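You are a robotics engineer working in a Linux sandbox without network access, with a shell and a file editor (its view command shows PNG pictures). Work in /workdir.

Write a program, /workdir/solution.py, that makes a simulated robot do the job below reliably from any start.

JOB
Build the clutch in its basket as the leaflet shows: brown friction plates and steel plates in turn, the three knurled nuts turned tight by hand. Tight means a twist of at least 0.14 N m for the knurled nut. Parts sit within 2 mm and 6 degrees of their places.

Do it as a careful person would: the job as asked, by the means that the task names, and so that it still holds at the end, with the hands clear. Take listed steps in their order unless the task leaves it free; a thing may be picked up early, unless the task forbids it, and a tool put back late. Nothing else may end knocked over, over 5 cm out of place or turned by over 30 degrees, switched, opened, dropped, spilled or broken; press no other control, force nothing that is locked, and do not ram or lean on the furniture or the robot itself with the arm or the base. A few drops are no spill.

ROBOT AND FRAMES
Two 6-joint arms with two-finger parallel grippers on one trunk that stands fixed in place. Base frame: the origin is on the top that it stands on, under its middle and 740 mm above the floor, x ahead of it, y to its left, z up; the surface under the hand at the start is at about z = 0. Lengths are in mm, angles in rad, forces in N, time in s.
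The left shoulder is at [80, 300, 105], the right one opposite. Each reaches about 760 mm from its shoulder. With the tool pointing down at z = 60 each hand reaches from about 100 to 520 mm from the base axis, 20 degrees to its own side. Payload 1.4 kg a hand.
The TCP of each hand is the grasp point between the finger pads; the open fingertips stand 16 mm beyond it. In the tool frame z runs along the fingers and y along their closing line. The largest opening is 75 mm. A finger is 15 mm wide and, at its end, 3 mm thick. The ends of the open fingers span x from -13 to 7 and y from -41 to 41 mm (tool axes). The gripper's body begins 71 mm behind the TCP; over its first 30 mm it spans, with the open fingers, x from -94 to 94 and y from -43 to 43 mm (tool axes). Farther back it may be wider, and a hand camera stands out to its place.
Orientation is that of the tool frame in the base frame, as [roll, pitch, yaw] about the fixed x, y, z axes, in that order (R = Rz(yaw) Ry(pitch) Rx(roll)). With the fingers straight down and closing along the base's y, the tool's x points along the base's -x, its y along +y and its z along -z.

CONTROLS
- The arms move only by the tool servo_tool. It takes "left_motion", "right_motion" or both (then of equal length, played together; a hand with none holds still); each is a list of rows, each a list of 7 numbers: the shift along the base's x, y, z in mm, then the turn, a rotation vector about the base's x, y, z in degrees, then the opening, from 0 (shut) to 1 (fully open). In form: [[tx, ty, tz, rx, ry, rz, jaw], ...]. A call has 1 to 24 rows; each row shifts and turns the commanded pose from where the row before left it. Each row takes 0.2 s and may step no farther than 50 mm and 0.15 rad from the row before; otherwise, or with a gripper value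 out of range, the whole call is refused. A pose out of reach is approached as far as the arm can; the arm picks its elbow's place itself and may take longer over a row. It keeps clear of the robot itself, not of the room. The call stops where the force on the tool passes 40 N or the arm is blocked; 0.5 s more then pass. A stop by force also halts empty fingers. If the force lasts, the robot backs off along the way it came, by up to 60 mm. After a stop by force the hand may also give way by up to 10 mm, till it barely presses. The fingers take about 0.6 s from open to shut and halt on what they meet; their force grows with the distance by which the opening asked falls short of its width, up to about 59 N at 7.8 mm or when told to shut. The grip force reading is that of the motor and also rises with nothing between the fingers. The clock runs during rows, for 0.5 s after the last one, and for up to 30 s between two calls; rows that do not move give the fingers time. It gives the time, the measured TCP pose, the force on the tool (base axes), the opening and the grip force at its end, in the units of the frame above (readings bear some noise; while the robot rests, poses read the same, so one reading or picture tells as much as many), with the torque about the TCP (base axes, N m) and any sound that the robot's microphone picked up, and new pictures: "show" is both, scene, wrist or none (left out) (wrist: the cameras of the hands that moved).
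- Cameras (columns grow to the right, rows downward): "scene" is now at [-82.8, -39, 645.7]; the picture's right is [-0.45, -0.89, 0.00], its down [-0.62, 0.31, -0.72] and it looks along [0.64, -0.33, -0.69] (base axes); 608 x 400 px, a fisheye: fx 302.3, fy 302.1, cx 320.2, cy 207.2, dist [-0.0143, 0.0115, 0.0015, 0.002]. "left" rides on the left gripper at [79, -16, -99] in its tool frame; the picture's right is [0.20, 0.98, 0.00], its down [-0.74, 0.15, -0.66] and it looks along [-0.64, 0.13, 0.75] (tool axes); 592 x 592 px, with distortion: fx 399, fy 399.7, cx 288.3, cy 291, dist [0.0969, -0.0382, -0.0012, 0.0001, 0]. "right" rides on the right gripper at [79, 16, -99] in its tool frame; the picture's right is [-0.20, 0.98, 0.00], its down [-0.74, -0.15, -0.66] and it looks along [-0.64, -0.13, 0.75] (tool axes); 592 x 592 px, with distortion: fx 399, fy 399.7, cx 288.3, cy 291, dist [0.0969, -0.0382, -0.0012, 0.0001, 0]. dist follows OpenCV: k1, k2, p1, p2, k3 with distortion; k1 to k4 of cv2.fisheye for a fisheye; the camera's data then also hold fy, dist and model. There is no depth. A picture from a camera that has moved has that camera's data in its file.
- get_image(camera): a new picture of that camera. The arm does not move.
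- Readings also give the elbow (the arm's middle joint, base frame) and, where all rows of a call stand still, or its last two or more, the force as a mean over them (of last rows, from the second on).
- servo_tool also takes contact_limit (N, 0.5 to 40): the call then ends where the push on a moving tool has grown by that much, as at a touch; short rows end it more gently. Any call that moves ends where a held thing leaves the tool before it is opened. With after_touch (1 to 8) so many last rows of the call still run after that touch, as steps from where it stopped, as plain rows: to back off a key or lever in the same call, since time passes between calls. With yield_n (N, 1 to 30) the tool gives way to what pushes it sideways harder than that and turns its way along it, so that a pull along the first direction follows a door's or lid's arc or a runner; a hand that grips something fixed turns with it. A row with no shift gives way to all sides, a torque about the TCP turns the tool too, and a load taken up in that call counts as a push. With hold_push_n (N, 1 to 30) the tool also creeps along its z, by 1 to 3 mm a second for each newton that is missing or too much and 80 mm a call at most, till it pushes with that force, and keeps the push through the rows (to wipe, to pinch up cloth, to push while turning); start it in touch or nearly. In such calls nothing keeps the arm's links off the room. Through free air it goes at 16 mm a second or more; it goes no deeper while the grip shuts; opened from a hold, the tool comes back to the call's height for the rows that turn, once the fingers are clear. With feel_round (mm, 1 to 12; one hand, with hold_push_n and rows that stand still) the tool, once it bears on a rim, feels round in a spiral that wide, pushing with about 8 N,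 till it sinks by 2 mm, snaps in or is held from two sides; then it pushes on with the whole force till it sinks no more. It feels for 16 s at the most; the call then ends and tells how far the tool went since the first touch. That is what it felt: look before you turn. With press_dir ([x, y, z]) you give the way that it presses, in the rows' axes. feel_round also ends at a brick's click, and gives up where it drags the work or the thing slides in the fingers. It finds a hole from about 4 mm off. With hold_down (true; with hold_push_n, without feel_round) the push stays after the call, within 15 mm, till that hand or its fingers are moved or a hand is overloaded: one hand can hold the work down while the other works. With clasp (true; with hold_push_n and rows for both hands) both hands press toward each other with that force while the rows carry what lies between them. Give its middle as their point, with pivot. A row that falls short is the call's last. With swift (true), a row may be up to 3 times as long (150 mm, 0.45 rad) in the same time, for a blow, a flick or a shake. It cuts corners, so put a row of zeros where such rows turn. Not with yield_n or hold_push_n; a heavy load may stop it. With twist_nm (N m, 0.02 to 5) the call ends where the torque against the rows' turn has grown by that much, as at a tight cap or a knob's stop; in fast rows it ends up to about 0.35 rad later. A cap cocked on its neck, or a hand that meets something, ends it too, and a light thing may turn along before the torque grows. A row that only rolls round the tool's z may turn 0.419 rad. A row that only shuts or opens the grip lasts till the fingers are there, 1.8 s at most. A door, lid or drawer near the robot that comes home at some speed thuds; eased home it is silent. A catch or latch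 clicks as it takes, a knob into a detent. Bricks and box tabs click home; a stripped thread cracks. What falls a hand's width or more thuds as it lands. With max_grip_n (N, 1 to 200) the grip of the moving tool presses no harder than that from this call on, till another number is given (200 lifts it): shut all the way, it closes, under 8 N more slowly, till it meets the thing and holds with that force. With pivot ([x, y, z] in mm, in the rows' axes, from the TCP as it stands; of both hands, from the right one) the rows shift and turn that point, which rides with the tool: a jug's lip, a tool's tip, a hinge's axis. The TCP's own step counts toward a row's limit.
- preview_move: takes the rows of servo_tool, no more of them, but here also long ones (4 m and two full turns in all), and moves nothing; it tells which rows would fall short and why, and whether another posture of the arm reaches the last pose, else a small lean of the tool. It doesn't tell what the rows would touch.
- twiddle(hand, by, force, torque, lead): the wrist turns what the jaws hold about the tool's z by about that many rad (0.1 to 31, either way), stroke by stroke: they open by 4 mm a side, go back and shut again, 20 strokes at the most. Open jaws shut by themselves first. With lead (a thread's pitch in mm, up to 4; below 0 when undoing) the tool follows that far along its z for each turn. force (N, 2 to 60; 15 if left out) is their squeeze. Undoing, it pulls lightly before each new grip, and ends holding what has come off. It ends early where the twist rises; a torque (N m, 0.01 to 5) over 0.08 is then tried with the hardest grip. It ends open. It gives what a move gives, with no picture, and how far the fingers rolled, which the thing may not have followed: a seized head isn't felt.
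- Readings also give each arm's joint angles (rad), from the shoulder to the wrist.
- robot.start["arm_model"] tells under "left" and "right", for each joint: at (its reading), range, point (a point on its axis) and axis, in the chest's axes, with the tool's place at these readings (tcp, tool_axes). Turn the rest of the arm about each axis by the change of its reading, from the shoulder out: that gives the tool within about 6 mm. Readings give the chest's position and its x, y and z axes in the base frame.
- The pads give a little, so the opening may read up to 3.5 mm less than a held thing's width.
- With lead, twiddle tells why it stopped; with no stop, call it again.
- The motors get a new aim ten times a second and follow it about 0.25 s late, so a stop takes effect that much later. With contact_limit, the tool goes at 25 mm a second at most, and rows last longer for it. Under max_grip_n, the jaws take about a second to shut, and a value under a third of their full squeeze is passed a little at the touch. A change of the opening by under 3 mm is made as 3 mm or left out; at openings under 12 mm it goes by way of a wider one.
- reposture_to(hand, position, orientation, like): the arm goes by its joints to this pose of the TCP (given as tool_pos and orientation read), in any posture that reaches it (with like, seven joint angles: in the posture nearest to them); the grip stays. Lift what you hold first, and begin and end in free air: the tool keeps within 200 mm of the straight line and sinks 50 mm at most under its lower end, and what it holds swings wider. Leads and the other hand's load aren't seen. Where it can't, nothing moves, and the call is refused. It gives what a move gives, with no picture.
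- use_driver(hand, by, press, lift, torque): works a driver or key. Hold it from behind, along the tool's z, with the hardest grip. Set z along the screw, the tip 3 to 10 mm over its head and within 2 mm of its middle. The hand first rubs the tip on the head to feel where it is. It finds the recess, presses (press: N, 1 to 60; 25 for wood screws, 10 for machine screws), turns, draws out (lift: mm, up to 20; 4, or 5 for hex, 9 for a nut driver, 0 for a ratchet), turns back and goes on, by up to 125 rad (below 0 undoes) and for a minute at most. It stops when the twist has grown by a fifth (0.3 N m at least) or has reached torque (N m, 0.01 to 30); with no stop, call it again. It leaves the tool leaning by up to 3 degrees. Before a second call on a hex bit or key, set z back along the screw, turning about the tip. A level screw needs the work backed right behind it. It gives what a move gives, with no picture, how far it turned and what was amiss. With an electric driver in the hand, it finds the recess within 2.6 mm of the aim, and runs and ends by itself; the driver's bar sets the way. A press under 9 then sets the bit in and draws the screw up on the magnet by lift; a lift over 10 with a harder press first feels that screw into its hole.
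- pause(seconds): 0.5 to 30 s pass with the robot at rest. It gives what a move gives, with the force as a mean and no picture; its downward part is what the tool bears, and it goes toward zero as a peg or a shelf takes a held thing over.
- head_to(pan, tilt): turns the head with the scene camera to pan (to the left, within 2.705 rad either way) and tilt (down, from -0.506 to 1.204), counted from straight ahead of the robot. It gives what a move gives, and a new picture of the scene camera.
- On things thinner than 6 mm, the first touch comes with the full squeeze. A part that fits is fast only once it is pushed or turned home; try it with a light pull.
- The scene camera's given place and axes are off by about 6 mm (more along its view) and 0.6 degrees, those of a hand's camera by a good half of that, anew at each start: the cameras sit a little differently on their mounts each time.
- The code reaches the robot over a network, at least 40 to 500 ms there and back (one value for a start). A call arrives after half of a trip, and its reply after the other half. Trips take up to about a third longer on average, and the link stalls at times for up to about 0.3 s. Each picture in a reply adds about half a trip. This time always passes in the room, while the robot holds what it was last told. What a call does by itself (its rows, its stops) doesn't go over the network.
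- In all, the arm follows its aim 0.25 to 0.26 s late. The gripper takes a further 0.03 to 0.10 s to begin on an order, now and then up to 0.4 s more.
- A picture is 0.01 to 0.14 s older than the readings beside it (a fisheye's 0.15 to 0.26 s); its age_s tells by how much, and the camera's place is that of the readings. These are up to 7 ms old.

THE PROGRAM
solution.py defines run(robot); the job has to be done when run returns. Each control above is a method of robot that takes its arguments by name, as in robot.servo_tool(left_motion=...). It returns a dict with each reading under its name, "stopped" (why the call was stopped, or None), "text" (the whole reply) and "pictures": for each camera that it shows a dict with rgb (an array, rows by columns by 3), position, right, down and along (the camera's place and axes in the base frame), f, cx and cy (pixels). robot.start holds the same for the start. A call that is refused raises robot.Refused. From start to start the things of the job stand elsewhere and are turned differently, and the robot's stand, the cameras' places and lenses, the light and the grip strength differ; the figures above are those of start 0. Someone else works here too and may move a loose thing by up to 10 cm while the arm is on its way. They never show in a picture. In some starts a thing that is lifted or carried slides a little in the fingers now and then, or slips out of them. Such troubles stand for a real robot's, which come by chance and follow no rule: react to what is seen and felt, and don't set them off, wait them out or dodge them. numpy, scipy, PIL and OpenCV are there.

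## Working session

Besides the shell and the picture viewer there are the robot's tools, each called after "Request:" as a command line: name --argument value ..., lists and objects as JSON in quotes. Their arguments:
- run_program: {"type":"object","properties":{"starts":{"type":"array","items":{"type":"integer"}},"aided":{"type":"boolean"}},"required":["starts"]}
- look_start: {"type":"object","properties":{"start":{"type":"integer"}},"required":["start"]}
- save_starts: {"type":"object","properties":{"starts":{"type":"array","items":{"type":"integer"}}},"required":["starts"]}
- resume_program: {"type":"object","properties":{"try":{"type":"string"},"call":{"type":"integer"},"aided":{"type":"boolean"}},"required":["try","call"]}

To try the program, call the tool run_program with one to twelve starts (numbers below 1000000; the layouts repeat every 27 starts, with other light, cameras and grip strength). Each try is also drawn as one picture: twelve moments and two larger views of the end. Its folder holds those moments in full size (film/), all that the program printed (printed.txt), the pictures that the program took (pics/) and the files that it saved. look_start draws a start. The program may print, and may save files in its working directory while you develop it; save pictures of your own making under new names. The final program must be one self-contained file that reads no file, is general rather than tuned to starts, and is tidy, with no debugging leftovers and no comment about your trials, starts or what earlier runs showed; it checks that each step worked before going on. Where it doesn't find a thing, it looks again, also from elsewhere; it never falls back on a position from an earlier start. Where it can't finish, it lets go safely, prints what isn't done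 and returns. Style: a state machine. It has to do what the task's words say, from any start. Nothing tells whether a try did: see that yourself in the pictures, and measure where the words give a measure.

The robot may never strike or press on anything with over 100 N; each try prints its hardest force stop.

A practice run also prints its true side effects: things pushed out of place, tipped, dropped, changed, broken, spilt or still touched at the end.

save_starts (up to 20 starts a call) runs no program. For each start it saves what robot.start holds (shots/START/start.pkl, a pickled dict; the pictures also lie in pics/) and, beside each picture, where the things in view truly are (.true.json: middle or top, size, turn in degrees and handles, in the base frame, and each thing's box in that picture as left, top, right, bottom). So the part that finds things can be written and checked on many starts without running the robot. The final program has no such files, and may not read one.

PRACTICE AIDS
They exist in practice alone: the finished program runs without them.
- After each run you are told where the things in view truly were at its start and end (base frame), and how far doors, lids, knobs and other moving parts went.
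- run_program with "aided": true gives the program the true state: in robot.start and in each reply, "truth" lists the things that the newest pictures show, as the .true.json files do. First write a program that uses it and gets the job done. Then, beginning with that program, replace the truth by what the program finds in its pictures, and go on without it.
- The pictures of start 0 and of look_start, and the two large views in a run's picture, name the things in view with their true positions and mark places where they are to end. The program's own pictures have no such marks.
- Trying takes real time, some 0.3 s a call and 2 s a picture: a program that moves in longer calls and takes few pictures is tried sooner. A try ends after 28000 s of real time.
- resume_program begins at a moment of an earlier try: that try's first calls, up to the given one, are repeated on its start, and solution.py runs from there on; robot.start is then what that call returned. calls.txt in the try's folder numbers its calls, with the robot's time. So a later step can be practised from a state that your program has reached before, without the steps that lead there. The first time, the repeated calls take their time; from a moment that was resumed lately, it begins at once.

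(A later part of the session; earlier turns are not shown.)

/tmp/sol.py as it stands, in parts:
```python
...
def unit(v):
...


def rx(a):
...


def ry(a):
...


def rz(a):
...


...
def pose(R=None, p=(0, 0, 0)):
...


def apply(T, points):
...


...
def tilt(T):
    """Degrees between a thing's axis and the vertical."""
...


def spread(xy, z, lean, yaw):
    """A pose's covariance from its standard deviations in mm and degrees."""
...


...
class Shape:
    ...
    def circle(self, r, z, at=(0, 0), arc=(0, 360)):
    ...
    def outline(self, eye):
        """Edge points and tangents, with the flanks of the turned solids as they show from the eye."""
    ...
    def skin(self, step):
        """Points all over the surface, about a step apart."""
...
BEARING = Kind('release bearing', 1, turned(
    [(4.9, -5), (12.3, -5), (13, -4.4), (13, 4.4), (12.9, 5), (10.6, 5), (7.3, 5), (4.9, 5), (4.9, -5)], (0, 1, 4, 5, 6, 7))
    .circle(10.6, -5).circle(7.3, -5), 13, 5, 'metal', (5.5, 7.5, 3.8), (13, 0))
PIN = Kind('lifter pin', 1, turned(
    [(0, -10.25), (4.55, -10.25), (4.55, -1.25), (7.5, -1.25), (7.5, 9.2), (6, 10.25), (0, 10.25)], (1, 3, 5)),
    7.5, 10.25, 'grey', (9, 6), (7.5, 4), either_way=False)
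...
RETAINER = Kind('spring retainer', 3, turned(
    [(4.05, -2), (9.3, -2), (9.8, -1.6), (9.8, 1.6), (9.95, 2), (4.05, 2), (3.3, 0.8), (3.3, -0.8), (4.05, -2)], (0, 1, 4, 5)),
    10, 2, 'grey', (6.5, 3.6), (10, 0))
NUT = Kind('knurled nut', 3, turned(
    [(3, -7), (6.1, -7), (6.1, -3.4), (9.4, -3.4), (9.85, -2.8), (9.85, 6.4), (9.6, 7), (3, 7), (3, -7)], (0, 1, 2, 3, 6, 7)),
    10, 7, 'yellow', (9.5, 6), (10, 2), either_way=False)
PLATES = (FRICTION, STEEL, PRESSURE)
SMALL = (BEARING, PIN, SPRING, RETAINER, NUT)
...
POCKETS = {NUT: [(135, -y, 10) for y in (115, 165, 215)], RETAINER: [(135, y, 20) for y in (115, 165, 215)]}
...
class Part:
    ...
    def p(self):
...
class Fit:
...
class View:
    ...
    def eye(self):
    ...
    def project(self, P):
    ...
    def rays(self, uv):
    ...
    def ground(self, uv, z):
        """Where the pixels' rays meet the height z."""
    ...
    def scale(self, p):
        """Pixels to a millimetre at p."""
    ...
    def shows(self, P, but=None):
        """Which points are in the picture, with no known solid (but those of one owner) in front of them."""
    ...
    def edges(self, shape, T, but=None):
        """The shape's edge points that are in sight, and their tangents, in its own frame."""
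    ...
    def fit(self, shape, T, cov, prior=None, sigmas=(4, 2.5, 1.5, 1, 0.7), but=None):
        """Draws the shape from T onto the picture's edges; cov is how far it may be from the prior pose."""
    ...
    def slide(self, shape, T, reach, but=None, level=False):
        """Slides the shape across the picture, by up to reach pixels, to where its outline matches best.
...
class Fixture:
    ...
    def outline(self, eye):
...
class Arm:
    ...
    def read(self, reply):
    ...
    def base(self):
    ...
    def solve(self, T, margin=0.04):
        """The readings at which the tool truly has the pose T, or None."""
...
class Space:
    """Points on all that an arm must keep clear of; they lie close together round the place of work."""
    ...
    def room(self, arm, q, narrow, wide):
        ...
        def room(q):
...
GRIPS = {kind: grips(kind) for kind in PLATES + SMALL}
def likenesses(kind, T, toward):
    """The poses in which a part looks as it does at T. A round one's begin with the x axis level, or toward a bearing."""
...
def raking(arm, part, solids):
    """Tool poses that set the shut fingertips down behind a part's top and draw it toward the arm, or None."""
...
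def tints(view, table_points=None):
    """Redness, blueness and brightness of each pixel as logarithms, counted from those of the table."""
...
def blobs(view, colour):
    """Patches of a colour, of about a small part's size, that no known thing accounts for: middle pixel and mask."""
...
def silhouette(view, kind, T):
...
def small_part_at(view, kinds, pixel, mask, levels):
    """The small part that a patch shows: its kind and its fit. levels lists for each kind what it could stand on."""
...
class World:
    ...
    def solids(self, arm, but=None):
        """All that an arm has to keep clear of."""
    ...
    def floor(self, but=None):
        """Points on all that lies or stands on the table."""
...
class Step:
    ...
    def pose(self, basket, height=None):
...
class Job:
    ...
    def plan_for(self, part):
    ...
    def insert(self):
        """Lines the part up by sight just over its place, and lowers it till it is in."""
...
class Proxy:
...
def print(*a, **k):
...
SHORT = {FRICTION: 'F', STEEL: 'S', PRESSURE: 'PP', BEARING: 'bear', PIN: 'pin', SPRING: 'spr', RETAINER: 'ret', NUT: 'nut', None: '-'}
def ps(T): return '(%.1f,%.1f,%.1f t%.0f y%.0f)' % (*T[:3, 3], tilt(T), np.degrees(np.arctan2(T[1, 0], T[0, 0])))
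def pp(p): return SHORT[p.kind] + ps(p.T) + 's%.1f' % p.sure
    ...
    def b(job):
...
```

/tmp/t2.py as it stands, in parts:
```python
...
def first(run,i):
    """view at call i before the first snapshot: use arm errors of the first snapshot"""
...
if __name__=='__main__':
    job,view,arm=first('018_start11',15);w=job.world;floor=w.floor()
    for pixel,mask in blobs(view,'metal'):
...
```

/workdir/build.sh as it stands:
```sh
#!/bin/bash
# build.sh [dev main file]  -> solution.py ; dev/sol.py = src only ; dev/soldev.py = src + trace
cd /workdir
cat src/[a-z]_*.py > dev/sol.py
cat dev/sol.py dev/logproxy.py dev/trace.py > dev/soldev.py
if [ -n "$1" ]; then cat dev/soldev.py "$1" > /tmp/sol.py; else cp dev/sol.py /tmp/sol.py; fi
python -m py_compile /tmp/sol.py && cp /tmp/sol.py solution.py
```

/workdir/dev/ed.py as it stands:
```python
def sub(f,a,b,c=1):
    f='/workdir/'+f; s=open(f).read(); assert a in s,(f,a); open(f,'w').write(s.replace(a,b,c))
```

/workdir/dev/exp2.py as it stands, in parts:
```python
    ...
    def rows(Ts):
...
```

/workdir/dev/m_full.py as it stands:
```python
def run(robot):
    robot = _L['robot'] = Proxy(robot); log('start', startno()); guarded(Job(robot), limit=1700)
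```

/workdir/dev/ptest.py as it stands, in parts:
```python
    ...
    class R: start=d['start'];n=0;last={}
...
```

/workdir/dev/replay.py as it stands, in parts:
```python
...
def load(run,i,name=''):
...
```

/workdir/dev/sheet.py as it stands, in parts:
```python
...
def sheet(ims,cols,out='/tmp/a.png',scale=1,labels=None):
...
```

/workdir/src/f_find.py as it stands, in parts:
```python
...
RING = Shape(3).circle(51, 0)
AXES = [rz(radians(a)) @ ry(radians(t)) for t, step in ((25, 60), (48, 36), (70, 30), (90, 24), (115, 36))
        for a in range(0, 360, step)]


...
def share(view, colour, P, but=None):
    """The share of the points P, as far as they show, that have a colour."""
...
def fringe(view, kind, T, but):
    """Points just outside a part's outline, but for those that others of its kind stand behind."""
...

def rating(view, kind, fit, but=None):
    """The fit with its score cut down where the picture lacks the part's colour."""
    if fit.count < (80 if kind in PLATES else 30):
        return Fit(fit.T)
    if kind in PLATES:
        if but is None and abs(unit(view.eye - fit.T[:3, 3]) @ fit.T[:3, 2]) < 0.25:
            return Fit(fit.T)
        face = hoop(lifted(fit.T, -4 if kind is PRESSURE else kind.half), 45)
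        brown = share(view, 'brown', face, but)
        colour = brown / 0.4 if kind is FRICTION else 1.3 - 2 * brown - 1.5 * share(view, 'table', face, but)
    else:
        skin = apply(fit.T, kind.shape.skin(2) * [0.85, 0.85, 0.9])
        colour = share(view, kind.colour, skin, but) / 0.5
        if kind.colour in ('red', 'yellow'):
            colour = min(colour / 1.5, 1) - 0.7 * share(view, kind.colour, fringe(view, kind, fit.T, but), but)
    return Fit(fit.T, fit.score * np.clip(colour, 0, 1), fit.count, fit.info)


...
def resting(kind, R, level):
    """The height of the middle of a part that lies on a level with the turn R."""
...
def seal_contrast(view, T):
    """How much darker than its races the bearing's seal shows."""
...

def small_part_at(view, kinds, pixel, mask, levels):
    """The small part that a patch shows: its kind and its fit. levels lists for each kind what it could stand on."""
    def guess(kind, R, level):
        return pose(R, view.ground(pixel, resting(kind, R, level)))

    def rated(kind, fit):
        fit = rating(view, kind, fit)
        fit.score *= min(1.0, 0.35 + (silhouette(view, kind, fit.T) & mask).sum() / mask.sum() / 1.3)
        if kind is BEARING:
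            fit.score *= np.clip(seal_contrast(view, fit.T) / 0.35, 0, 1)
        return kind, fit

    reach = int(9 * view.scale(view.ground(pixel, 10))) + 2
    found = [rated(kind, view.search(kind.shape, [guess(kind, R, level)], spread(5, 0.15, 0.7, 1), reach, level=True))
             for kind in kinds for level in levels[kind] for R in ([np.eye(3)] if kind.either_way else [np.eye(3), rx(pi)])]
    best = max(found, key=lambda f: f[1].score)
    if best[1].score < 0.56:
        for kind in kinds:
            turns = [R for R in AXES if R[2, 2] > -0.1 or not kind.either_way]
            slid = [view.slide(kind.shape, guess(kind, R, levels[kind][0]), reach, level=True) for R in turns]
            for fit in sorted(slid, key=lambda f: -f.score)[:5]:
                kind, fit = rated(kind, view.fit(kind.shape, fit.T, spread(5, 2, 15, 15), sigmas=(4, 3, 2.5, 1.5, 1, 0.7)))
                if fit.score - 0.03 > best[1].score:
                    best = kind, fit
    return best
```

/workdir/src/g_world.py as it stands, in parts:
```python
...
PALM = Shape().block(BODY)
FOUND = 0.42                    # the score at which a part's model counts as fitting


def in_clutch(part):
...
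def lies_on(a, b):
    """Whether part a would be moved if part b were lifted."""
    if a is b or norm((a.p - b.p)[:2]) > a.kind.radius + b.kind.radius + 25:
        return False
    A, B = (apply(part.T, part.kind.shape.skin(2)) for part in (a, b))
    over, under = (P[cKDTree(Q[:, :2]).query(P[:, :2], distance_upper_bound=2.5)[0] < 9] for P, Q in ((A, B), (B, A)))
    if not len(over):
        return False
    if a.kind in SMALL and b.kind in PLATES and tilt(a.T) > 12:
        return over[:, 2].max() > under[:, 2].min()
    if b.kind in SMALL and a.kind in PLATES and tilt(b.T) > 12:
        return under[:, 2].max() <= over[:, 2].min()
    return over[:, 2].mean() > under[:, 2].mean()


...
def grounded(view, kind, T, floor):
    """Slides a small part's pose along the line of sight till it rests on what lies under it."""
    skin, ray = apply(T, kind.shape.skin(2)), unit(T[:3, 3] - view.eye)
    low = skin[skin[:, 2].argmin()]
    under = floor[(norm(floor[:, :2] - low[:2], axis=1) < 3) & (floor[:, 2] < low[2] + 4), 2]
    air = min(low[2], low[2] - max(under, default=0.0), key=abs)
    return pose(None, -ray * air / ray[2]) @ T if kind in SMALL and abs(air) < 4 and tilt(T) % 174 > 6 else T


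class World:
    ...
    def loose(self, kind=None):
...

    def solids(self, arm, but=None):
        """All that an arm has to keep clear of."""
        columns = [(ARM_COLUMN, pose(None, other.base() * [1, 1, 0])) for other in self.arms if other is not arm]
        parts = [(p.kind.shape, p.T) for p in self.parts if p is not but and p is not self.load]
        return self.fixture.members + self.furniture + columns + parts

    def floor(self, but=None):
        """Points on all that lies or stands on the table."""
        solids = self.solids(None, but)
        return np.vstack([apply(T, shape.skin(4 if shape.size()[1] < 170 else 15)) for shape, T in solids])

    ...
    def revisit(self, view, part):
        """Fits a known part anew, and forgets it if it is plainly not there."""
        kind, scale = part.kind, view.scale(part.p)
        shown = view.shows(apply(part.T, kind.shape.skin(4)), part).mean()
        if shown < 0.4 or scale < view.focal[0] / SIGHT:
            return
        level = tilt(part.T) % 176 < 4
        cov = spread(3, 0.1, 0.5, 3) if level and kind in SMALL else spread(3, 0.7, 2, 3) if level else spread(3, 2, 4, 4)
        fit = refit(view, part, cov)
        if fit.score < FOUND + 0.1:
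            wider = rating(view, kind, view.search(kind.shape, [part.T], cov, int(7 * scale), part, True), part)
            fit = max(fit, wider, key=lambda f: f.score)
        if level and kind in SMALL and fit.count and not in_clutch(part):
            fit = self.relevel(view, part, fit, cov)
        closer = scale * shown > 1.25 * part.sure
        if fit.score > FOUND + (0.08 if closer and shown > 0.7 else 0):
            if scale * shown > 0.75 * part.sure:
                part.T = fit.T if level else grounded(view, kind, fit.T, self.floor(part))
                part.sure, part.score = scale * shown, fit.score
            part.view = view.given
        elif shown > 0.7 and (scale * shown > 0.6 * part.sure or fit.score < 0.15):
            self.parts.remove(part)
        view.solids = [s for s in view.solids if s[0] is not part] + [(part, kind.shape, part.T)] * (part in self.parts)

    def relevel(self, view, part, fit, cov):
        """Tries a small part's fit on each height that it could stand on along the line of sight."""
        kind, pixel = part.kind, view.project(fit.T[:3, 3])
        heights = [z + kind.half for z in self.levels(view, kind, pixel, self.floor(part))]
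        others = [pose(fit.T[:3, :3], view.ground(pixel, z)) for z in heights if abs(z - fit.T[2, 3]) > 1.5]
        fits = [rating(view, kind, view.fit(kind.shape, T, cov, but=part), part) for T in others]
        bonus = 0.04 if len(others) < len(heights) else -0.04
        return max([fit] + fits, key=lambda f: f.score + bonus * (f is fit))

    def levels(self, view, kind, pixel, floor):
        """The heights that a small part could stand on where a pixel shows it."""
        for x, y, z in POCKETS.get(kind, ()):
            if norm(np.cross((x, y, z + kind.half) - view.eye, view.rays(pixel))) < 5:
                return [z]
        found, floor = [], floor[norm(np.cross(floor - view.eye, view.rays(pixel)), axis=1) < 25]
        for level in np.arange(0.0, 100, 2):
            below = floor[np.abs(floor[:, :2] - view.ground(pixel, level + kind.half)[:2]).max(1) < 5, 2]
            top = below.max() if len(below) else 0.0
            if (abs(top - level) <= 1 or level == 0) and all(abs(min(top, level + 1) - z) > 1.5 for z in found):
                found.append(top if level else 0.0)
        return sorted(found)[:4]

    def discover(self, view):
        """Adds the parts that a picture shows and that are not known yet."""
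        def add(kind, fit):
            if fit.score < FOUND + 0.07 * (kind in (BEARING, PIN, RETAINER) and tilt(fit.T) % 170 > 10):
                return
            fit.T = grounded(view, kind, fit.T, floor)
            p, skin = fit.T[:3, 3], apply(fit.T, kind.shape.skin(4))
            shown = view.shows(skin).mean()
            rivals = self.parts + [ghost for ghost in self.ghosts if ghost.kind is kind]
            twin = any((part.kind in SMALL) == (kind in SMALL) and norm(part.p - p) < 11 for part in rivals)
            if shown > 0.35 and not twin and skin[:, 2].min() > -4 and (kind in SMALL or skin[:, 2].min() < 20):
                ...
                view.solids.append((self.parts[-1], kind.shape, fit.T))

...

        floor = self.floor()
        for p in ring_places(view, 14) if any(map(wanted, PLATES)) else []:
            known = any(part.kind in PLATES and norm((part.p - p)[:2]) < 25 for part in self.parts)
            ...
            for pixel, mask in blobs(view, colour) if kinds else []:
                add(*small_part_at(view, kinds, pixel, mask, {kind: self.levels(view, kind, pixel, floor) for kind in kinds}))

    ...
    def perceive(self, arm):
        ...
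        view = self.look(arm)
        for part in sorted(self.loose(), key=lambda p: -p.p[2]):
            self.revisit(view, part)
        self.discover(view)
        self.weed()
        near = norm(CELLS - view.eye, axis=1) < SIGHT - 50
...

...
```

```bash
cd /workdir && cat > /tmp/t5.py <<'E'
import sys; sys.path.insert(0,'/workdir/dev')
from replay import *
job,n,rb=load('018_start9',55);w=job.world;arm=w.right
part=next(p for p in w.parts if p.kind is NUT and tilt(p.T)>60);print(pp(part),'axis',part.T[:3,2].round(2),'base',arm.base().round(0))
for drop in (0,1):
    if drop: w.parts=[p for p in w.parts if p.kind not in PLATES]
    here=Space(w.solids(arm,part),part.p);poses=likenesses(NUT,part.T,part.p-arm.base());rows=[]
    for grip in GRIPS[NUT]:
        for T in poses:
            tool=T@inv(grip.held)
            q=arm.solve(tool,0.02) if tool[2,2]<-.5 and abs(tool[2,1])<.5 else None
            if q is not None: rows.append((here.room(arm,q,*sorted((grip.width,grip.loose))),here.room(arm,q,grip.width,grip.width+3),grip.slant,tool[:3,2].round(2),tool[:3,1].round(2),tool[:3,3].round(1)))
    rows.sort(key=lambda r:-r[0]);print(len(rows))
    for r in rows[:8]: print(r)
    print(job.plan_for(part)); print(raking(arm,part,w.solids(arm,part)))
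E
python /tmp/t5.py
```

```text
nut(100.6,-176.5,9.9 t91 y5)s2.2 axis [-0.54  0.84 -0.01] base [-232. -201.  103.]
174
(np.float64(-1.4821375988907448), np.float64(-0.8118835770806765), np.float64(105.0), array([ 0.08,  0.35, -0.94]), array([0.81, 0.52, 0.26]), array([  97.2, -176.8,   21.1]))
(np.float64(-1.6104317199570028), np.float64(-1.555388181391189), np.float64(120.0), array([-0.08,  0.54, -0.84]), array([0.81, 0.52, 0.26]), array([  98.9, -179.2,   20.6]))
(np.float64(-1.7030878838808923), np.float64(-1.1981517373827906), np.float64(120.0), array([-0.08,  0.54, -0.84]), array([0.81, 0.52, 0.26]), array([  97.8, -177.5,   20.6]))
(np.float64(-1.7383895279634647), np.float64(-0.2934423752715576), np.float64(105.0), array([ 0.08,  0.35, -0.94]), array([0.81, 0.52, 0.26]), array([  96.1, -175.1,   21. ]))
(np.float64(-1.7429813644019267), np.float64(-0.44391607612057715), np.float64(105.0), array([ 0.27,  0.47, -0.84]), array([0.73, 0.47, 0.5 ]), array([  94.8, -178.3,   19.9]))
(np.float64(-1.7576566025539349), np.float64(-1.55532775578529), np.float64(74.99999999999999), array([ 0.14, -0.23, -0.96]), array([0.84, 0.54, 0.  ]), array([  96.6, -170.2,   20.1]))
(np.float64(-1.7612042570623594), np.float64(-1.5549734405130202), np.float64(89.99999999999999), array([ 0.01, -0.01, -1.  ]), array([0.84, 0.54, 0.  ]), array([  98.1, -172.6,   21.2]))
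(np.float64(-1.765252105300056), np.float64(-1.664494699759814), np.float64(105.0), array([-0.13,  0.21, -0.97]), array([0.84, 0.54, 0.  ]), array([  98.6, -173.5,   21.4]))
None
(array([[  -0.9 ,    0.28,    0.33,   99.1 ],
       [   0.44,    0.58,    0.69, -168.01],
       [  -0.  ,    0.77,   -0.64,   25.12],
       [   0.  ,    0.  ,    0.  ,    1.  ]]), array([[  -0.9 ,    0.28,    0.33,   64.28],
       [   0.44,    0.58,    0.69, -240.03],
       [  -0.  ,    0.77,   -0.64,   25.12],
       [   0.  ,    0.  ,    0.  ,    1.  ]]))
174
(np.float64(-0.42050974222240356), np.float64(1.0794216063076796), np.float64(89.99999999999999), array([ 0.43,  0.26, -0.87]), array([0.73, 0.47, 0.5 ]), array([  93.3, -175.7,   19.7]))
(np.float64(-0.43960465763565537), np.float64(1.0603266902163817), np.float64(89.99999999999999), array([ 0.43,  0.26, -0.87]), array([0.73, 0.47, 0.5 ]), array([  92.3, -174. ,   19.6]))
(np.float64(-0.7400157144229098), np.float64(0.7599156285928359), np.float64(105.0), array([ 0.27,  0.47, -0.84]), array([0.73, 0.47, 0.5 ]), array([  94.8, -178.3,   19.9]))
(np.float64(-0.7591106931547529), np.float64(0.7408206487155162), np.float64(105.0), array([ 0.27,  0.47, -0.84]), array([0.73, 0.47, 0.5 ]), array([  93.8, -176.6,   19.9]))
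(np.float64(-1.1231139466124596), np.float64(0.39454447273543014), np.float64(89.99999999999999), array([ 0.22,  0.13, -0.97]), array([0.81, 0.52, 0.26]), array([  94.5, -172.5,   20.8]))
(np.float64(-1.1572917003504912), np.float64(0.5180137247225991), np.float64(74.99999999999999), array([ 0.35, -0.09, -0.93]), array([0.81, 0.52, 0.26]), array([  93.2, -170. ,   19.7]))
(np.float64(-1.1577059904490221), np.float64(-1.6418634927338687), np.float64(89.99999999999999), array([ 0.22,  0.13, -0.97]), array([-0.81, -0.52, -0.26]), array([  94. , -171.7,   20.8]))
(np.float64(-1.3497859938116683), np.float64(0.1092155683231617), np.float64(105.0), array([ 0.08,  0.35, -0.94]), array([0.81, 0.52, 0.26]), array([  96.1, -175.1,   21. ]))
None
(array([[   0.33,   -0.53,    0.78,  103.78],
       [  -0.94,   -0.18,    0.27, -179.5 ],
       [  -0.  ,   -0.83,   -0.56,   26.07],
       [   0.  ,    0.  ,    0.  ,    1.  ]]), array([[   0.33,   -0.53,    0.78,   61.28],
       [  -0.94,   -0.18,    0.27, -194.3 ],
       [  -0.  ,   -0.83,   -0.56,   26.07],
       [   0.  ,    0.  ,    0.  ,    1.  ]]))
```

```bash
cd /workdir && ls /tmp/views; R=$(ls /tmp/views | sed 's/.pkl//'); (python dev/ptest.py $(echo $R | cut -d' ' -f1-7) > /tmp/p1.txt &) ; time python dev/ptest.py $(echo $R | cut -d' ' -f8-) > /tmp/p2.txt; sleep 15; cat /tmp/p1.txt /tmp/p2.txt | tee /tmp/pbase.txt; ls dev
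```

```text
009_start1.pkl
012_start0.pkl
012_start1.pkl
012_start11.pkl
012_start12.pkl
012_start14.pkl
012_start15.pkl
012_start16.pkl
012_start19.pkl
012_start23.pkl
012_start4.pkl
012_start8.pkl
012_start9.pkl
1 6.3s/pic MISS F(-110,165,14 t0) S(-110,-305,13 t0) PP(30,-381,17 t8) bear(39,-107,13 t51) spr(251,378,14 t0) spr(-110,421,14 t0) | BAD  | EXTRA pin(132,-23,10 t0) bear(41,-84,4 t1)
0 2.4s/pic MISS  | BAD  | EXTRA pin(123,-435,10 t0)
1 3.8s/pic MISS ret(135,165,22 t0) | BAD spr(251,378,14 t0) off [-6.  4. -0.] t0 | EXTRA pin(132,-23,10 t0)
11 2.4s/pic MISS  | BAD pin(94,-349,7 t90) off [-8.  1.  4.] t18 | EXTRA 
12 3.0s/pic MISS F(-109,-168,26 t27) bear(117,-171,17 t0) | BAD nut(43,-138,12 t73) off [ 2. -4. -2.] t73 | EXTRA bear(120,-184,5 t0)
16 4.4s/pic MISS  | BAD bear(-144,-257,13 t52) off [-5. -0.  0.] t59 | EXTRA nut(132,-10,6 t0) nut(182,-110,6 t1) pin(180,-26,10 t0)
19 3.1s/pic MISS  | BAD pin(174,-359,7 t90) off [3. 2. 1.] t68 | EXTRA 
23 2.8s/pic MISS ret(135,115,22 t0) ret(135,165,22 t0) | BAD bear(15,-180,14 t34) off [ 1.  0. -3.] t31 spr(175,451,14 t0) off [-2. -4.  2.] t21 spr(257,359,14 t0) off [-4. -3.  2.] t22 ret(135,215,22 t0) off [-10.  -8.   8.] t90 | EXTRA ret(-75,-185,9 t63)
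4 3.2s/pic MISS  | BAD bear(-88,-164,14 t31) off [ 1. -3. -4.] t29 | EXTRA nut(115,-106,19 t0) pin(-43,-429,12 t67)
8 2.0s/pic MISS  | BAD nut(48,-146,12 t38) off [ 3.  1. -3.] t38 | EXTRA 
9 2.8s/pic MISS bear(114,44,5 t0) ret(135,165,22 t0) | BAD spr(267,430,14 t0) off [-5.  4. -0.] t0 nut(100,-176,10 t90) off [ 0.  2. -1.] t31 | EXTRA ret(118,44,2 t1) pin(64,-417,10 t1)
__pycache__
around.sh
cal.pkl
calls.py
cam.py
cl.py
crop.py
dims.py
dry.py
ed.py
exp1.py
exp2.py
exp_common.py
grasps.py
joints.py
kin.py
kin0.py
lay.py
lg.sh
logproxy.py
ls.py
m_basket.py
m_cal.py
m_far.py
m_finger.py
m_full.py
m_nut.py
m_plates.py
m_small.py
m_survey.py
m_try.py
measure.py
p4.pkl
ptest.py
replay.py
shape.py
sheet.py
sol.py
soldev.py
stagecache.py
startkeys.pkl
stats.py
trace.py
real	4m5.854s
user	3m57.828s
sys	0m0.485s
```

```bash
cd /workdir && rm -f /tmp/views/009_start1.pkl && cp -r src /tmp/src_before && cat > /tmp/e.py <<'E'
import sys; sys.path.insert(0,'/workdir/dev')
from ed import sub
sub('src/f_find.py','''def rating(view, kind, fit, but=None):
    """The fit with its score cut down where the picture lacks the part's colour."""
    if fit.count < (80 if kind in PLATES else 30):
        return Fit(fit.T)
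''','''def buried(kind, T):
    """Whether a small part would lie inside a rack, and not upright in its row of holes."""
    x, y, z = np.abs(apply(T, kind.shape.skin(2)) - (135, 0, 0)).T
    return np.mean((x < 20) & (np.abs(y - 240) < 148) & (z < 10)) > 0.15 and (abs(T[0, 3] - 135) > 5 or tilt(T) % 170 > 10)


def rating(view, kind, fit, but=None):
    """The fit with its score cut down where the picture lacks the part's colour.

    Dark metal has faint edges on the table; it gains where its colour ends at its outline.
    """
    if fit.count < (80 if kind in PLATES else 30) or (kind in SMALL and buried(kind, fit.T)):
        return Fit(fit.T)
    score = fit.score
''')
sub('src/f_find.py','''        skin = apply(fit.T, kind.shape.skin(2) * [0.85, 0.85, 0.9])
        colour = share(view, kind.colour, skin, but) / 0.5
        if kind.colour in ('red', 'yellow'):
            colour = min(colour / 1.5, 1) - 0.7 * share(view, kind.colour, fringe(view, kind, fit.T, but), but)
    return Fit(fit.T, fit.score * np.clip(colour, 0, 1), fit.count, fit.info)''','''        skin, round_it = apply(fit.T, kind.shape.skin(2) * [0.85, 0.85, 0.9]), fringe(view, kind, fit.T, but)
        colour = share(view, kind.colour, skin, but) / 0.5
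        if kind.colour in ('red', 'yellow'):
            colour = min(colour / 1.5, 1) - 0.7 * share(view, kind.colour, round_it, but)
        else:
            score += 0.25 * max(share(view, 'metal', skin, but) - share(view, 'metal', round_it, but) - 0.45, 0)
    return Fit(fit.T, score * np.clip(colour, 0, 1), fit.count, fit.info)''')
sub('src/f_find.py','if best[1].score < 0.56:','if best[1].score < 0.62:')
E
python /tmp/e.py && ./build.sh dev/m_full.py && python /tmp/t2.py
```

```text
blob [507.04  21.4 ] 394 [ 153. -211.    7.]
   release bearing 0.00 0 (146.1,-211.8,5.0 t0 y0)
   lifter pin 0.00 0 (146.1,-215.6,10.3 t0 y0)
   spring retainer 0.00 0 (152.9,-203.7,2.0 t0 y0)
blob [403.68  30.5 ] 723 [ 125. -255.    7.]
   release bearing 0.00 0 (126.3,-255.0,5.0 t0 y0)
   lifter pin 0.00 0 (115.2,-255.3,10.2 t0 y0)
   spring retainer 0.00 0 (127.7,-254.8,2.0 t0 y0)
blob [225.63  90.74] 838 [  94. -349.    7.]
   release bearing 0.18 301 (90.8,-343.0,9.3 t33 y-119)
   lifter pin 0.47 128 (93.6,-346.3,7.1 t89 y163)
   spring retainer 0.32 123 (94.7,-348.6,8.6 t73 y-122)
blob [274.04 151.7 ] 1659 [-73. 108.   7.]
   release bearing 0.26 324 (-71.5,109.3,8.5 t116 y62)
   lifter pin 0.46 108 (-75.1,102.5,12.1 t58 y-172)
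   spring retainer 0.55 123 (-69.7,113.2,2.0 t1 y-0)
```

```bash
cd /workdir && cat dev/logproxy.py | tail -25; cat > /tmp/t6.py <<'E'
import sys; sys.path.insert(0,'/workdir/dev'); sys.path.insert(0,'/tmp')
from replay import *
from t2 import first
job,view,arm=first('018_start11',15);w=job.world;floor=w.floor()
pixel,mask=blobs(view,'metal')[-1]
k,f=small_part_at(view,[PIN],pixel,mask,{PIN:[0.]})
print(f.score,ps(f.T),f.T[:3,2],view.fit(PIN.shape,f.T,spread(1,1,1,1)).score)
skin=apply(f.T,PIN.shape.skin(2)*[.85,.85,.9]);fr=fringe(view,PIN,f.T,None)
print(share(view,'metal',skin),share(view,'grey',skin),share(view,'metal',fr),(silhouette(view,PIN,f.T)&mask).sum()/mask.sum())
u,v=pixel.astype(int);z=8
im=cv2.resize(view.rgb[v-40:v+40,u-40:u+40],None,fx=z,fy=z,interpolation=cv2.INTER_CUBIC);im2=im.copy()
P,D=view.edges(PIN.shape,f.T)
for p in view.project(apply(f.T,P)): cv2.circle(im2,tuple(((p-[u-40,v-40]+.5)*z).astype(int).tolist()),2,(255,0,0),-1)
for p in view.project(fr): cv2.circle(im2,tuple(((p-[u-40,v-40]+.5)*z).astype(int).tolist()),2,(0,0,255),-1)
sheet([im,im2],2)
E
python /tmp/t6.py
```

```text
import pickle as _pk, time as _tm, os as _os
class Proxy:
    def __init__(s, robot):
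        s._r = robot; s.start = robot.start; s.Refused = robot.Refused; s.n = 0; s._f = open('calls.pkl', 'wb'); s.last = robot.start
        _pk.dump(('start', {}, robot.start), s._f)
    def __getattr__(s, name):
        f = getattr(s._r, name)
        def call(**kw):
            s.n += 1
            try: r = f(**kw)
            except s._r.Refused as e:
                _pk.dump((name, kw, str(e)), s._f); s._f.flush(); raise
            q = dict(r)
            if q.get('pictures'): q['pictures'] = {k: {**v, 'rgb': cv2.imencode('.png', v['rgb'])[1]} for k, v in q['pictures'].items()}
            _pk.dump((name, kw, q), s._f); s._f.flush(); s.last = r
            if name not in ('servo_tool', 'head_to'): log('   CALL', name, kw, text(r))
            return r
        return call
np.set_printoptions(precision=2, suppress=True, linewidth=170)
def draw(view, shape, T, img=None, scale=2, col=(0, 255, 0), but=None):
    if img is None: img = cv2.resize(view.rgb, None, fx=scale, fy=scale, interpolation=cv2.INTER_CUBIC)
    P, _ = view.edges(shape, T, but)
    if len(P):
        for u in (view.project(apply(T, P)) + .5) * scale - .5: cv2.circle(img, (int(u[0] * 16), int(u[1] * 16)), 12, col, -1, cv2.LINE_AA, 4)
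    return img
0.4668889832069389 (93.6,-346.3,7.1 t89 y163) [-0.99 -0.1   0.01] 0.43569939586254136
0.6781609195402298 0.5264367816091954 0.1 0.8460620525059666
```

View /tmp/a.png

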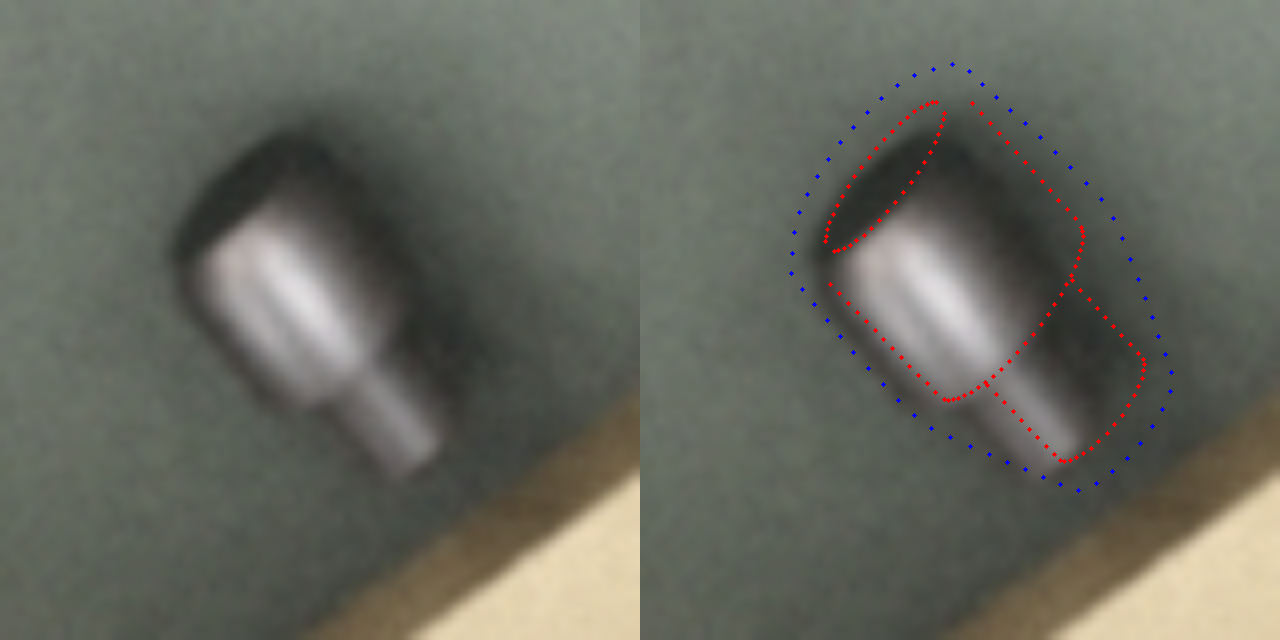

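```bash
cd /workdir && cat > /tmp/t7.py <<'E'
import sys,copy; sys.path.insert(0,'/workdir/dev'); sys.path.insert(0,'/tmp')
from replay import *
from t2 import first
def dull(view,K,B):
    v=copy.copy(view);t=tints(view);v.cache={'tints':t}
    v.soft=np.dstack([B*view.soft,K*np.clip((t[...,0]+t[...,1])/0.2,0,1)]).astype(np.float32);return v
ims=[]
for run,i,p,kind in (('018_start11',15,(94,-349,7),PIN),('018_start11',43,(-70,113,2),RETAINER),('018_start19',49,(175,-360,7),PIN),('018_start19',110,(175,-358,7),PIN)):
    job,view,arm=(first if i<20 else at)(run,i);w=job.world;p=np.array(p,float)
    view.solids=[s for s in view.solids if not (isinstance(s[0],Part) and norm(s[0].p-p)<30)]
    pixel,mask=min(blobs(view,'metal'),key=lambda b:norm(b[0]-view.project(p)))
    u,v=pixel.astype(int);z=4
    c=lambda im:cv2.resize(im[v-40:v+40,u-40:u+40],None,fx=z,fy=z,interpolation=cv2.INTER_CUBIC)
    ims+=[c(np.uint8(np.dstack([dull(view,255,0).soft[...,3]]*3)))]
    for K,B in ((0,1),(40,1),(50,.5)):
        vv=dull(view,K,B);out=[]
        for kk in (BEARING,PIN,RETAINER):
            k,f=small_part_at(vv,[kk],pixel,mask,{kk:[0.]});out.append('%s %.2f %s'%(SHORT[kk],f.score,ps(f.T)))
            if kk is kind:
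                im=c(view.rgb);P,D=view.edges(kind.shape,f.T)
                for q in view.project(apply(f.T,P)): cv2.circle(im,tuple(((q-[u-40,v-40]+.5)*z).astype(int).tolist()),1,(255,0,0),-1)
                ims.append(im)
        print(run,i,K,B,*out)
sheet(ims,4)
E
python /tmp/t7.py
```

```text
018_start11 15 0 1 bear 0.18 (90.8,-343.0,9.3 t33 y-119) pin 0.47 (93.6,-346.3,7.1 t89 y163) ret 0.32 (94.7,-348.6,8.6 t73 y-122)
018_start11 15 40 1 bear 0.16 (90.7,-342.9,8.6 t27 y-108) pin 0.45 (89.1,-345.6,10.7 t16 y63) ret 0.38 (95.0,-350.3,8.8 t100 y-80)
018_start11 15 50 0.5 bear 0.06 (90.5,-346.4,9.2 t48 y-117) pin 0.47 (88.9,-347.3,10.5 t21 y120) ret 0.45 (95.3,-348.9,7.2 t47 y-107)
018_start11 43 0 1 bear 0.26 (-71.5,109.3,8.5 t116 y62) pin 0.46 (-75.1,102.5,12.1 t58 y-172) ret 0.55 (-69.7,113.2,2.0 t1 y-0)
018_start11 43 40 1 bear 0.11 (-71.6,108.8,9.6 t106 y86) pin 0.52 (-76.0,101.2,11.7 t51 y-146) ret 0.64 (-69.8,113.2,2.0 t1 y-0)
018_start11 43 50 0.5 bear 0.00 (-71.9,103.1,5.0 t0 y-0) pin 0.49 (-76.0,101.1,11.9 t51 y-135) ret 0.62 (-69.9,113.1,2.0 t1 y-0)
018_start19 49 0 1 bear 0.00 (168.9,-343.6,5.0 t1 y0) pin 0.41 (177.4,-353.1,8.4 t47 y105) ret 0.38 (173.0,-346.8,10.5 t57 y-71)
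018_start19 49 40 1 bear 0.00 (169.0,-344.2,5.0 t1 y-0) pin 0.44 (175.6,-346.3,12.2 t68 y173) ret 0.38 (172.6,-345.8,11.0 t57 y-72)
018_start19 49 50 0.5 bear 0.00 (168.7,-344.7,5.0 t1 y-0) pin 0.44 (175.0,-354.1,8.1 t83 y8) ret 0.32 (172.3,-345.2,11.2 t55 y-75)
018_start19 110 0 1 bear 0.04 (177.7,-367.4,11.9 t44 y-72) pin 0.52 (173.5,-357.3,7.4 t70 y77) ret 0.46 (172.6,-352.9,8.8 t63 y-32)
018_start19 110 40 1 bear 0.05 (176.6,-365.7,12.7 t43 y-72) pin 0.50 (178.2,-356.7,7.6 t80 y93) ret 0.45 (172.0,-352.1,9.2 t63 y-36)
018_start19 110 50 0.5 bear 0.04 (176.3,-365.4,12.8 t43 y-72) pin 0.43 (176.0,-354.4,8.5 t80 y93) ret 0.36 (167.4,-345.9,10.6 t104 y125)
```

View /tmp/a.png

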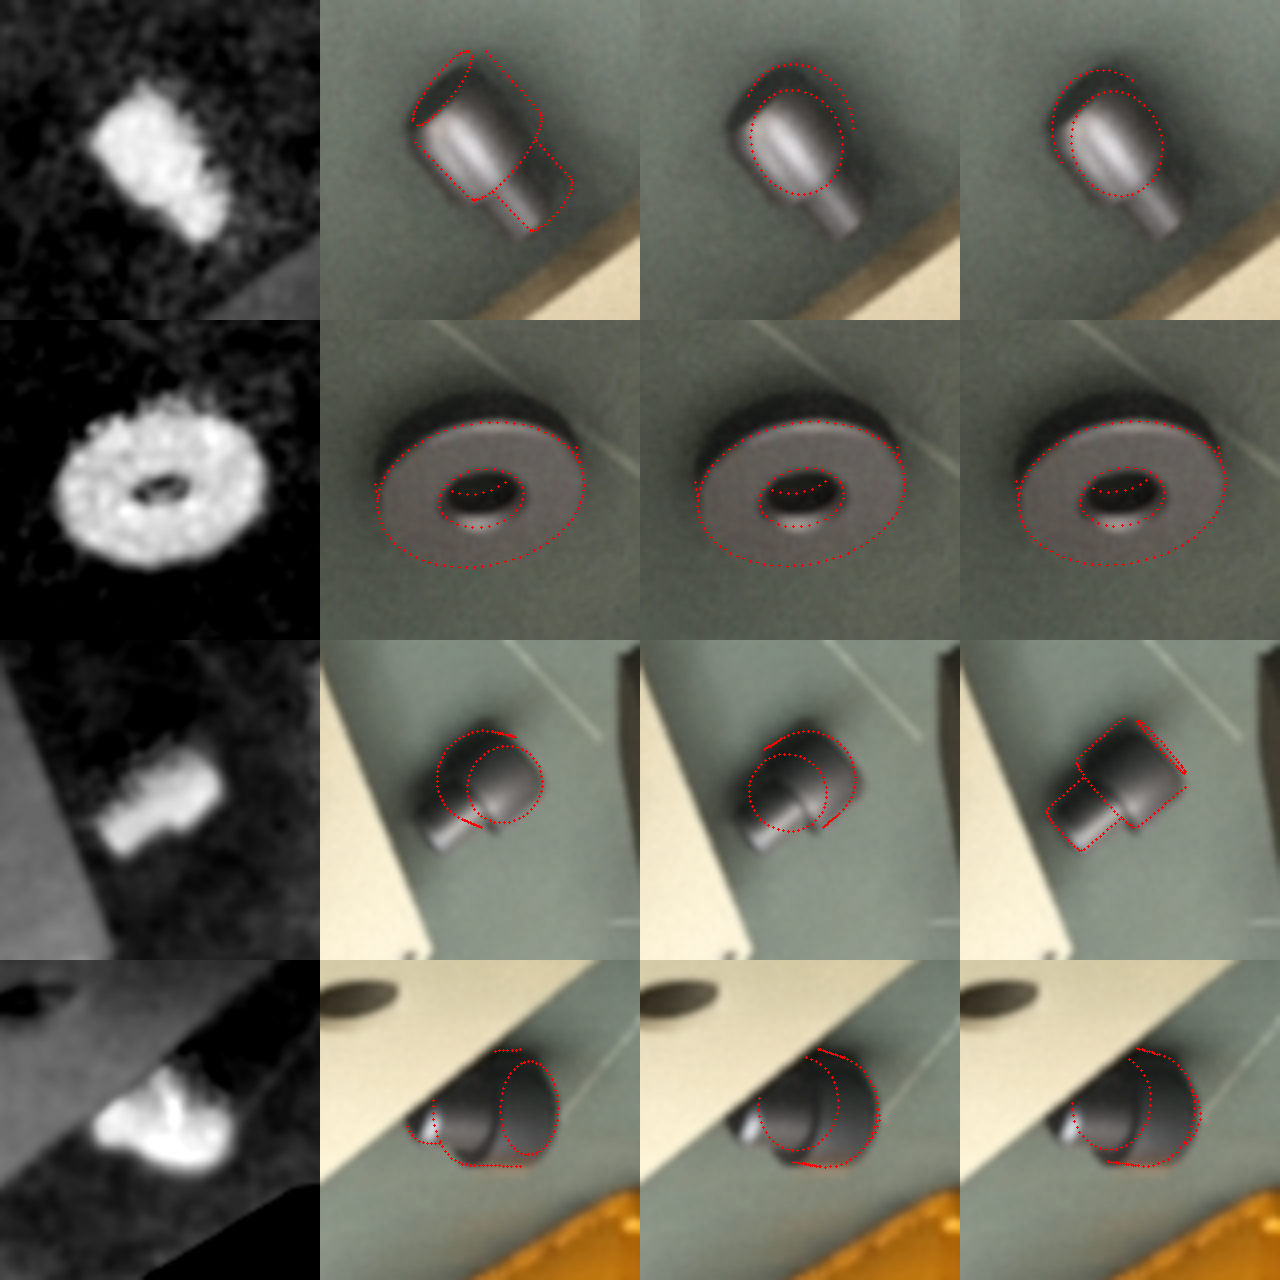

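```bash
cd /workdir && cat > /tmp/e.py <<'E'
import sys; sys.path.insert(0,'/workdir/dev')
from ed import sub
s=open('/workdir/src/f_find.py').read()
i=s.index('def small_part_at(')
s=s[:i]+'''def leaning(T, slack=6):
    """Whether a part neither stands nor lies level."""
    return slack < tilt(T) % 90 < 90 - slack


def levels(view, kind, pixel, floor):
    """The heights that a small part could stand on where a pixel shows it; floor has points on all that could bear it."""
    for x, y, z in POCKETS.get(kind, ()):
        if norm(np.cross((x, y, z + kind.half) - view.eye, view.rays(pixel))) < 5:
            return [z]
    found, floor = [], floor[norm(np.cross(floor - view.eye, view.rays(pixel)), axis=1) < 25]
    for level in np.arange(0.0, 100, 2):
        below = floor[np.abs(floor[:, :2] - view.ground(pixel, level + kind.half)[:2]).max(1) < 5, 2]
        top = below.max() if len(below) else 0.0
        if (abs(top - level) <= 1 or level == 0) and all(abs(min(top, level + 1) - z) > 1.5 for z in found):
            found.append(top if level else 0.0)
    return sorted(found)[:4]


def small_part_at(view, kinds, pixel, mask, floor):
    """The small part that a patch shows: its kind and its fit. It stands, it lies, or it leans on something."""
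    def guess(kind, R, level):
        return pose(R, view.ground(pixel, resting(kind, R, level)))

    def rated(kind, fit):
        fit = rating(view, kind, fit)
        fit.score *= min(1.0, 0.35 + (silhouette(view, kind, fit.T) & mask).sum() / mask.sum() / 1.3)
        if kind is BEARING:
            fit.score *= np.clip(seal_contrast(view, fit.T) / 0.35, 0, 1)
        if leaning(fit.T):
            propped = norm(floor[floor[:, 2] > 4] - fit.T[:3, 3], axis=1).min() < np.hypot(kind.radius, kind.half) + 3
            fit.score -= (0.1 if kind.colour == 'grey' else 0.03) + 0.1 * (not propped)
        return kind, fit

    def tried(kind, turns, heights, cov, count):
        turns = [R for R in turns if R[2, 2] > -0.1 or not kind.either_way]
        slid = [view.slide(kind.shape, guess(kind, R, z), reach, level=True) for R, z in product(turns, heights)]
        return [rated(kind, view.fit(kind.shape, fit.T, cov, sigmas=(4, 3, 2.5, 1.5, 1, 0.7)))
                for fit in sorted(slid, key=lambda f: -f.score)[:count]]

    reach, found = int(9 * view.scale(view.ground(pixel, 10))) + 2, []
    heights = {kind: levels(view, kind, pixel, floor) for kind in kinds}
    for kind in kinds:
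        found += tried(kind, [np.eye(3), rx(pi)], heights[kind], spread(5, 0.15, 0.7, 1), 8)
    for kind in kinds if max(fit.score for _, fit in found) < CLEAR else []:
        found += tried(kind, LYING, heights[kind], spread(5, 0.15, 0.7, 15), 6) if kind is not RETAINER else []
        found += tried(kind, LEANING, heights[kind][:1], spread(5, 2, 15, 15), 5)
    return max(found, key=lambda f: f[1].score)
'''
open('/workdir/src/f_find.py','w').write(s)
sub('src/f_find.py','''AXES = [rz(radians(a)) @ ry(radians(t)) for t, step in ((25, 60), (48, 36), (70, 30), (90, 24), (115, 36))
        for a in range(0, 360, step)]
''','''LYING = [rz(radians(a)) @ ry(pi / 2) for a in range(0, 360, 20)]
LEANING = [rz(radians(a)) @ ry(radians(t)) for t, step in ((25, 60), (48, 36), (70, 30), (115, 36))
           for a in range(0, 360, step)]
FOUND, CLEAR = 0.42, 0.62       # the scores at which a part's model counts as fitting, and as fitting beyond doubt
''')
s=open('/workdir/src/g_world.py').read()
i=s.index('    def levels(');j=s.index('    def discover(')
s=s[:i]+s[j:]
open('/workdir/src/g_world.py','w').write(s)
sub('src/g_world.py','''FOUND = 0.42                    # the score at which a part's model counts as fitting
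''','')
sub('src/g_world.py','''if kind in SMALL and abs(air) < 4 and tilt(T) % 174 > 6 else T''','''if kind in SMALL and abs(air) < 4 and leaning(T) else T''')
sub('src/g_world.py','''        """Fits a known part anew, and forgets it if it is plainly not there."""''','''        """Fits a known part anew, and forgets it if it is plainly not there; tells whether it is in doubt."""''')
sub('src/g_world.py','''            return
        level = tilt(part.T) % 176 < 4
        cov = spread(3, 0.1, 0.5, 3) if level''','''            return False
        level = not leaning(part.T, 4)
        cov = spread(3, 0.1, 0.5, 8) if level''')
sub('src/g_world.py','''        view.solids = [s for s in view.solids if s[0] is not part] + [(part, kind.shape, part.T)] * (part in self.parts)
''','''        doubted = part in self.parts and kind in SMALL and closer and fit.score < CLEAR and not in_clutch(part)
        view.solids = [s for s in view.solids if s[0] is not part]
        view.solids += [(part, kind.shape, part.T)] * (part in self.parts and not doubted)
        return doubted
''')
sub('src/g_world.py','''        heights = [z + kind.half for z in self.levels(view, kind, pixel, self.floor(part))]''','''        heights = [resting(kind, fit.T[:3, :3], z) for z in levels(view, kind, pixel, self.floor(part))]''')
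sub('src/g_world.py','''    def discover(self, view):
        """Adds the parts that a picture shows and that are not known yet."""
        def add(kind, fit):
            if fit.score < FOUND + 0.07 * (kind in (BEARING, PIN, RETAINER) and tilt(fit.T) % 170 > 10):
                return
            fit.T = grounded(view, kind, fit.T, floor)
            p, skin = fit.T[:3, 3], apply(fit.T, kind.shape.skin(4))
            shown = view.shows(skin).mean()
            rivals = self.parts + [ghost for ghost in self.ghosts if ghost.kind is kind]
''','''    def discover(self, view, doubted):
        """Adds the parts that a picture shows and that are not known yet, or that it shows to be otherwise."""
        def add(kind, fit):
            if fit.score < FOUND:
                return
            fit.T = grounded(view, kind, fit.T, floor)
            p, skin = fit.T[:3, 3], apply(fit.T, kind.shape.skin(4))
            shown = view.shows(skin).mean()
            for part in [part for part in doubted if norm(np.cross(part.p - p, unit(p - view.eye))) < 11]:
                same = part.kind is kind and part.view is view.given and norm(part.p - p) < 2 and abs(tilt(part.T) - tilt(fit.T)) < 8
                if same or (part.view is view.given and fit.score < part.score + 0.01):
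                    return
                self.parts = [other for other in self.parts if other is not part]
            rivals = self.parts + [ghost for ghost in self.ghosts if ghost.kind is kind]
''')
sub('src/g_world.py','''        floor = self.floor()
        for colour''','''        floor = self.floor(*doubted)
        for colour''')
sub('src/g_world.py','''add(*small_part_at(view, kinds, pixel, mask, {kind: self.levels(view, kind, pixel, floor) for kind in kinds}))''','''add(*small_part_at(view, kinds, pixel, mask, floor))''')
sub('src/g_world.py','''        for part in sorted(self.loose(), key=lambda p: -p.p[2]):
            self.revisit(view, part)
        self.discover(view)
''','''        self.discover(view, [part for part in sorted(self.loose(), key=lambda p: -p.p[2]) if self.revisit(view, part)])
''')
sub('src/g_world.py','''    def solids(self, arm, but=None):''','''    def solids(self, arm, *but):''')
sub('src/g_world.py','''if p is not but and p is not self.load]''','''if p not in but and p is not self.load]''')
sub('src/g_world.py','''    def floor(self, but=None):''','''    def floor(self, *but):''')
sub('src/g_world.py','''solids = self.solids(None, but)''','''solids = self.solids(None, *but)''')
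E
python /tmp/e.py && ./build.sh dev/m_full.py && cat > /tmp/pt.sh <<'E'
cd /workdir
python dev/ptest.py 0 1 11 12 14 15 > /tmp/p1.txt 2>&1 &
python dev/ptest.py 16 19 23 4 8 9 > /tmp/p2.txt 2>&1; wait; cat /tmp/p1.txt /tmp/p2.txt
E
time bash /tmp/pt.sh
```

```text
0 2.8s/pic MISS  | BAD  | EXTRA pin(123,-435,10 t0)
1 4.9s/pic MISS ret(135,165,22 t0) | BAD spr(251,378,14 t0) off [-6.  4. -0.] t0 | EXTRA pin(132,-23,10 t0)
11 2.8s/pic MISS  | BAD  | EXTRA 
12 3.3s/pic MISS F(-109,-168,26 t27) | BAD nut(43,-138,12 t73) off [ 2. -4. -2.] t73 | EXTRA 
14 3.3s/pic MISS bear(-279,-127,5 t0) | BAD  | EXTRA nut(88,-92,7 t0)
15 2.6s/pic MISS bear(-13,-202,13 t54) | BAD  | EXTRA 
16 5.6s/pic MISS  | BAD bear(-144,-257,13 t52) off [-5. -0.  0.] t59 | EXTRA nut(132,-10,6 t0) nut(182,-110,6 t1) pin(183,-28,7 t89)
19 3.4s/pic MISS pin(174,-359,7 t90) | BAD  | EXTRA pin(162,-348,19 t90)
23 3.4s/pic MISS ret(135,115,22 t0) ret(135,165,22 t0) | BAD bear(15,-180,14 t34) off [ 1.  0. -3.] t31 ret(135,215,22 t0) off [-10.  -8.   8.] t90 | EXTRA 
4 3.4s/pic MISS  | BAD bear(-88,-164,14 t31) off [ 1. -3. -4.] t29 | EXTRA nut(115,-106,19 t0) pin(-42,-432,10 t0)
8 2.3s/pic MISS  | BAD pin(188,-189,10 t0) off [ 4. -2. -2.] t89 nut(48,-146,12 t38) off [ 3.  1. -3.] t38 | EXTRA 
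9 3.1s/pic MISS  | BAD spr(267,430,14 t0) off [-2.  4. -3.] t0 | EXTRA pin(64,-417,10 t1)
real	4m48.287s
user	9m13.107s
sys	0m1.453s
```

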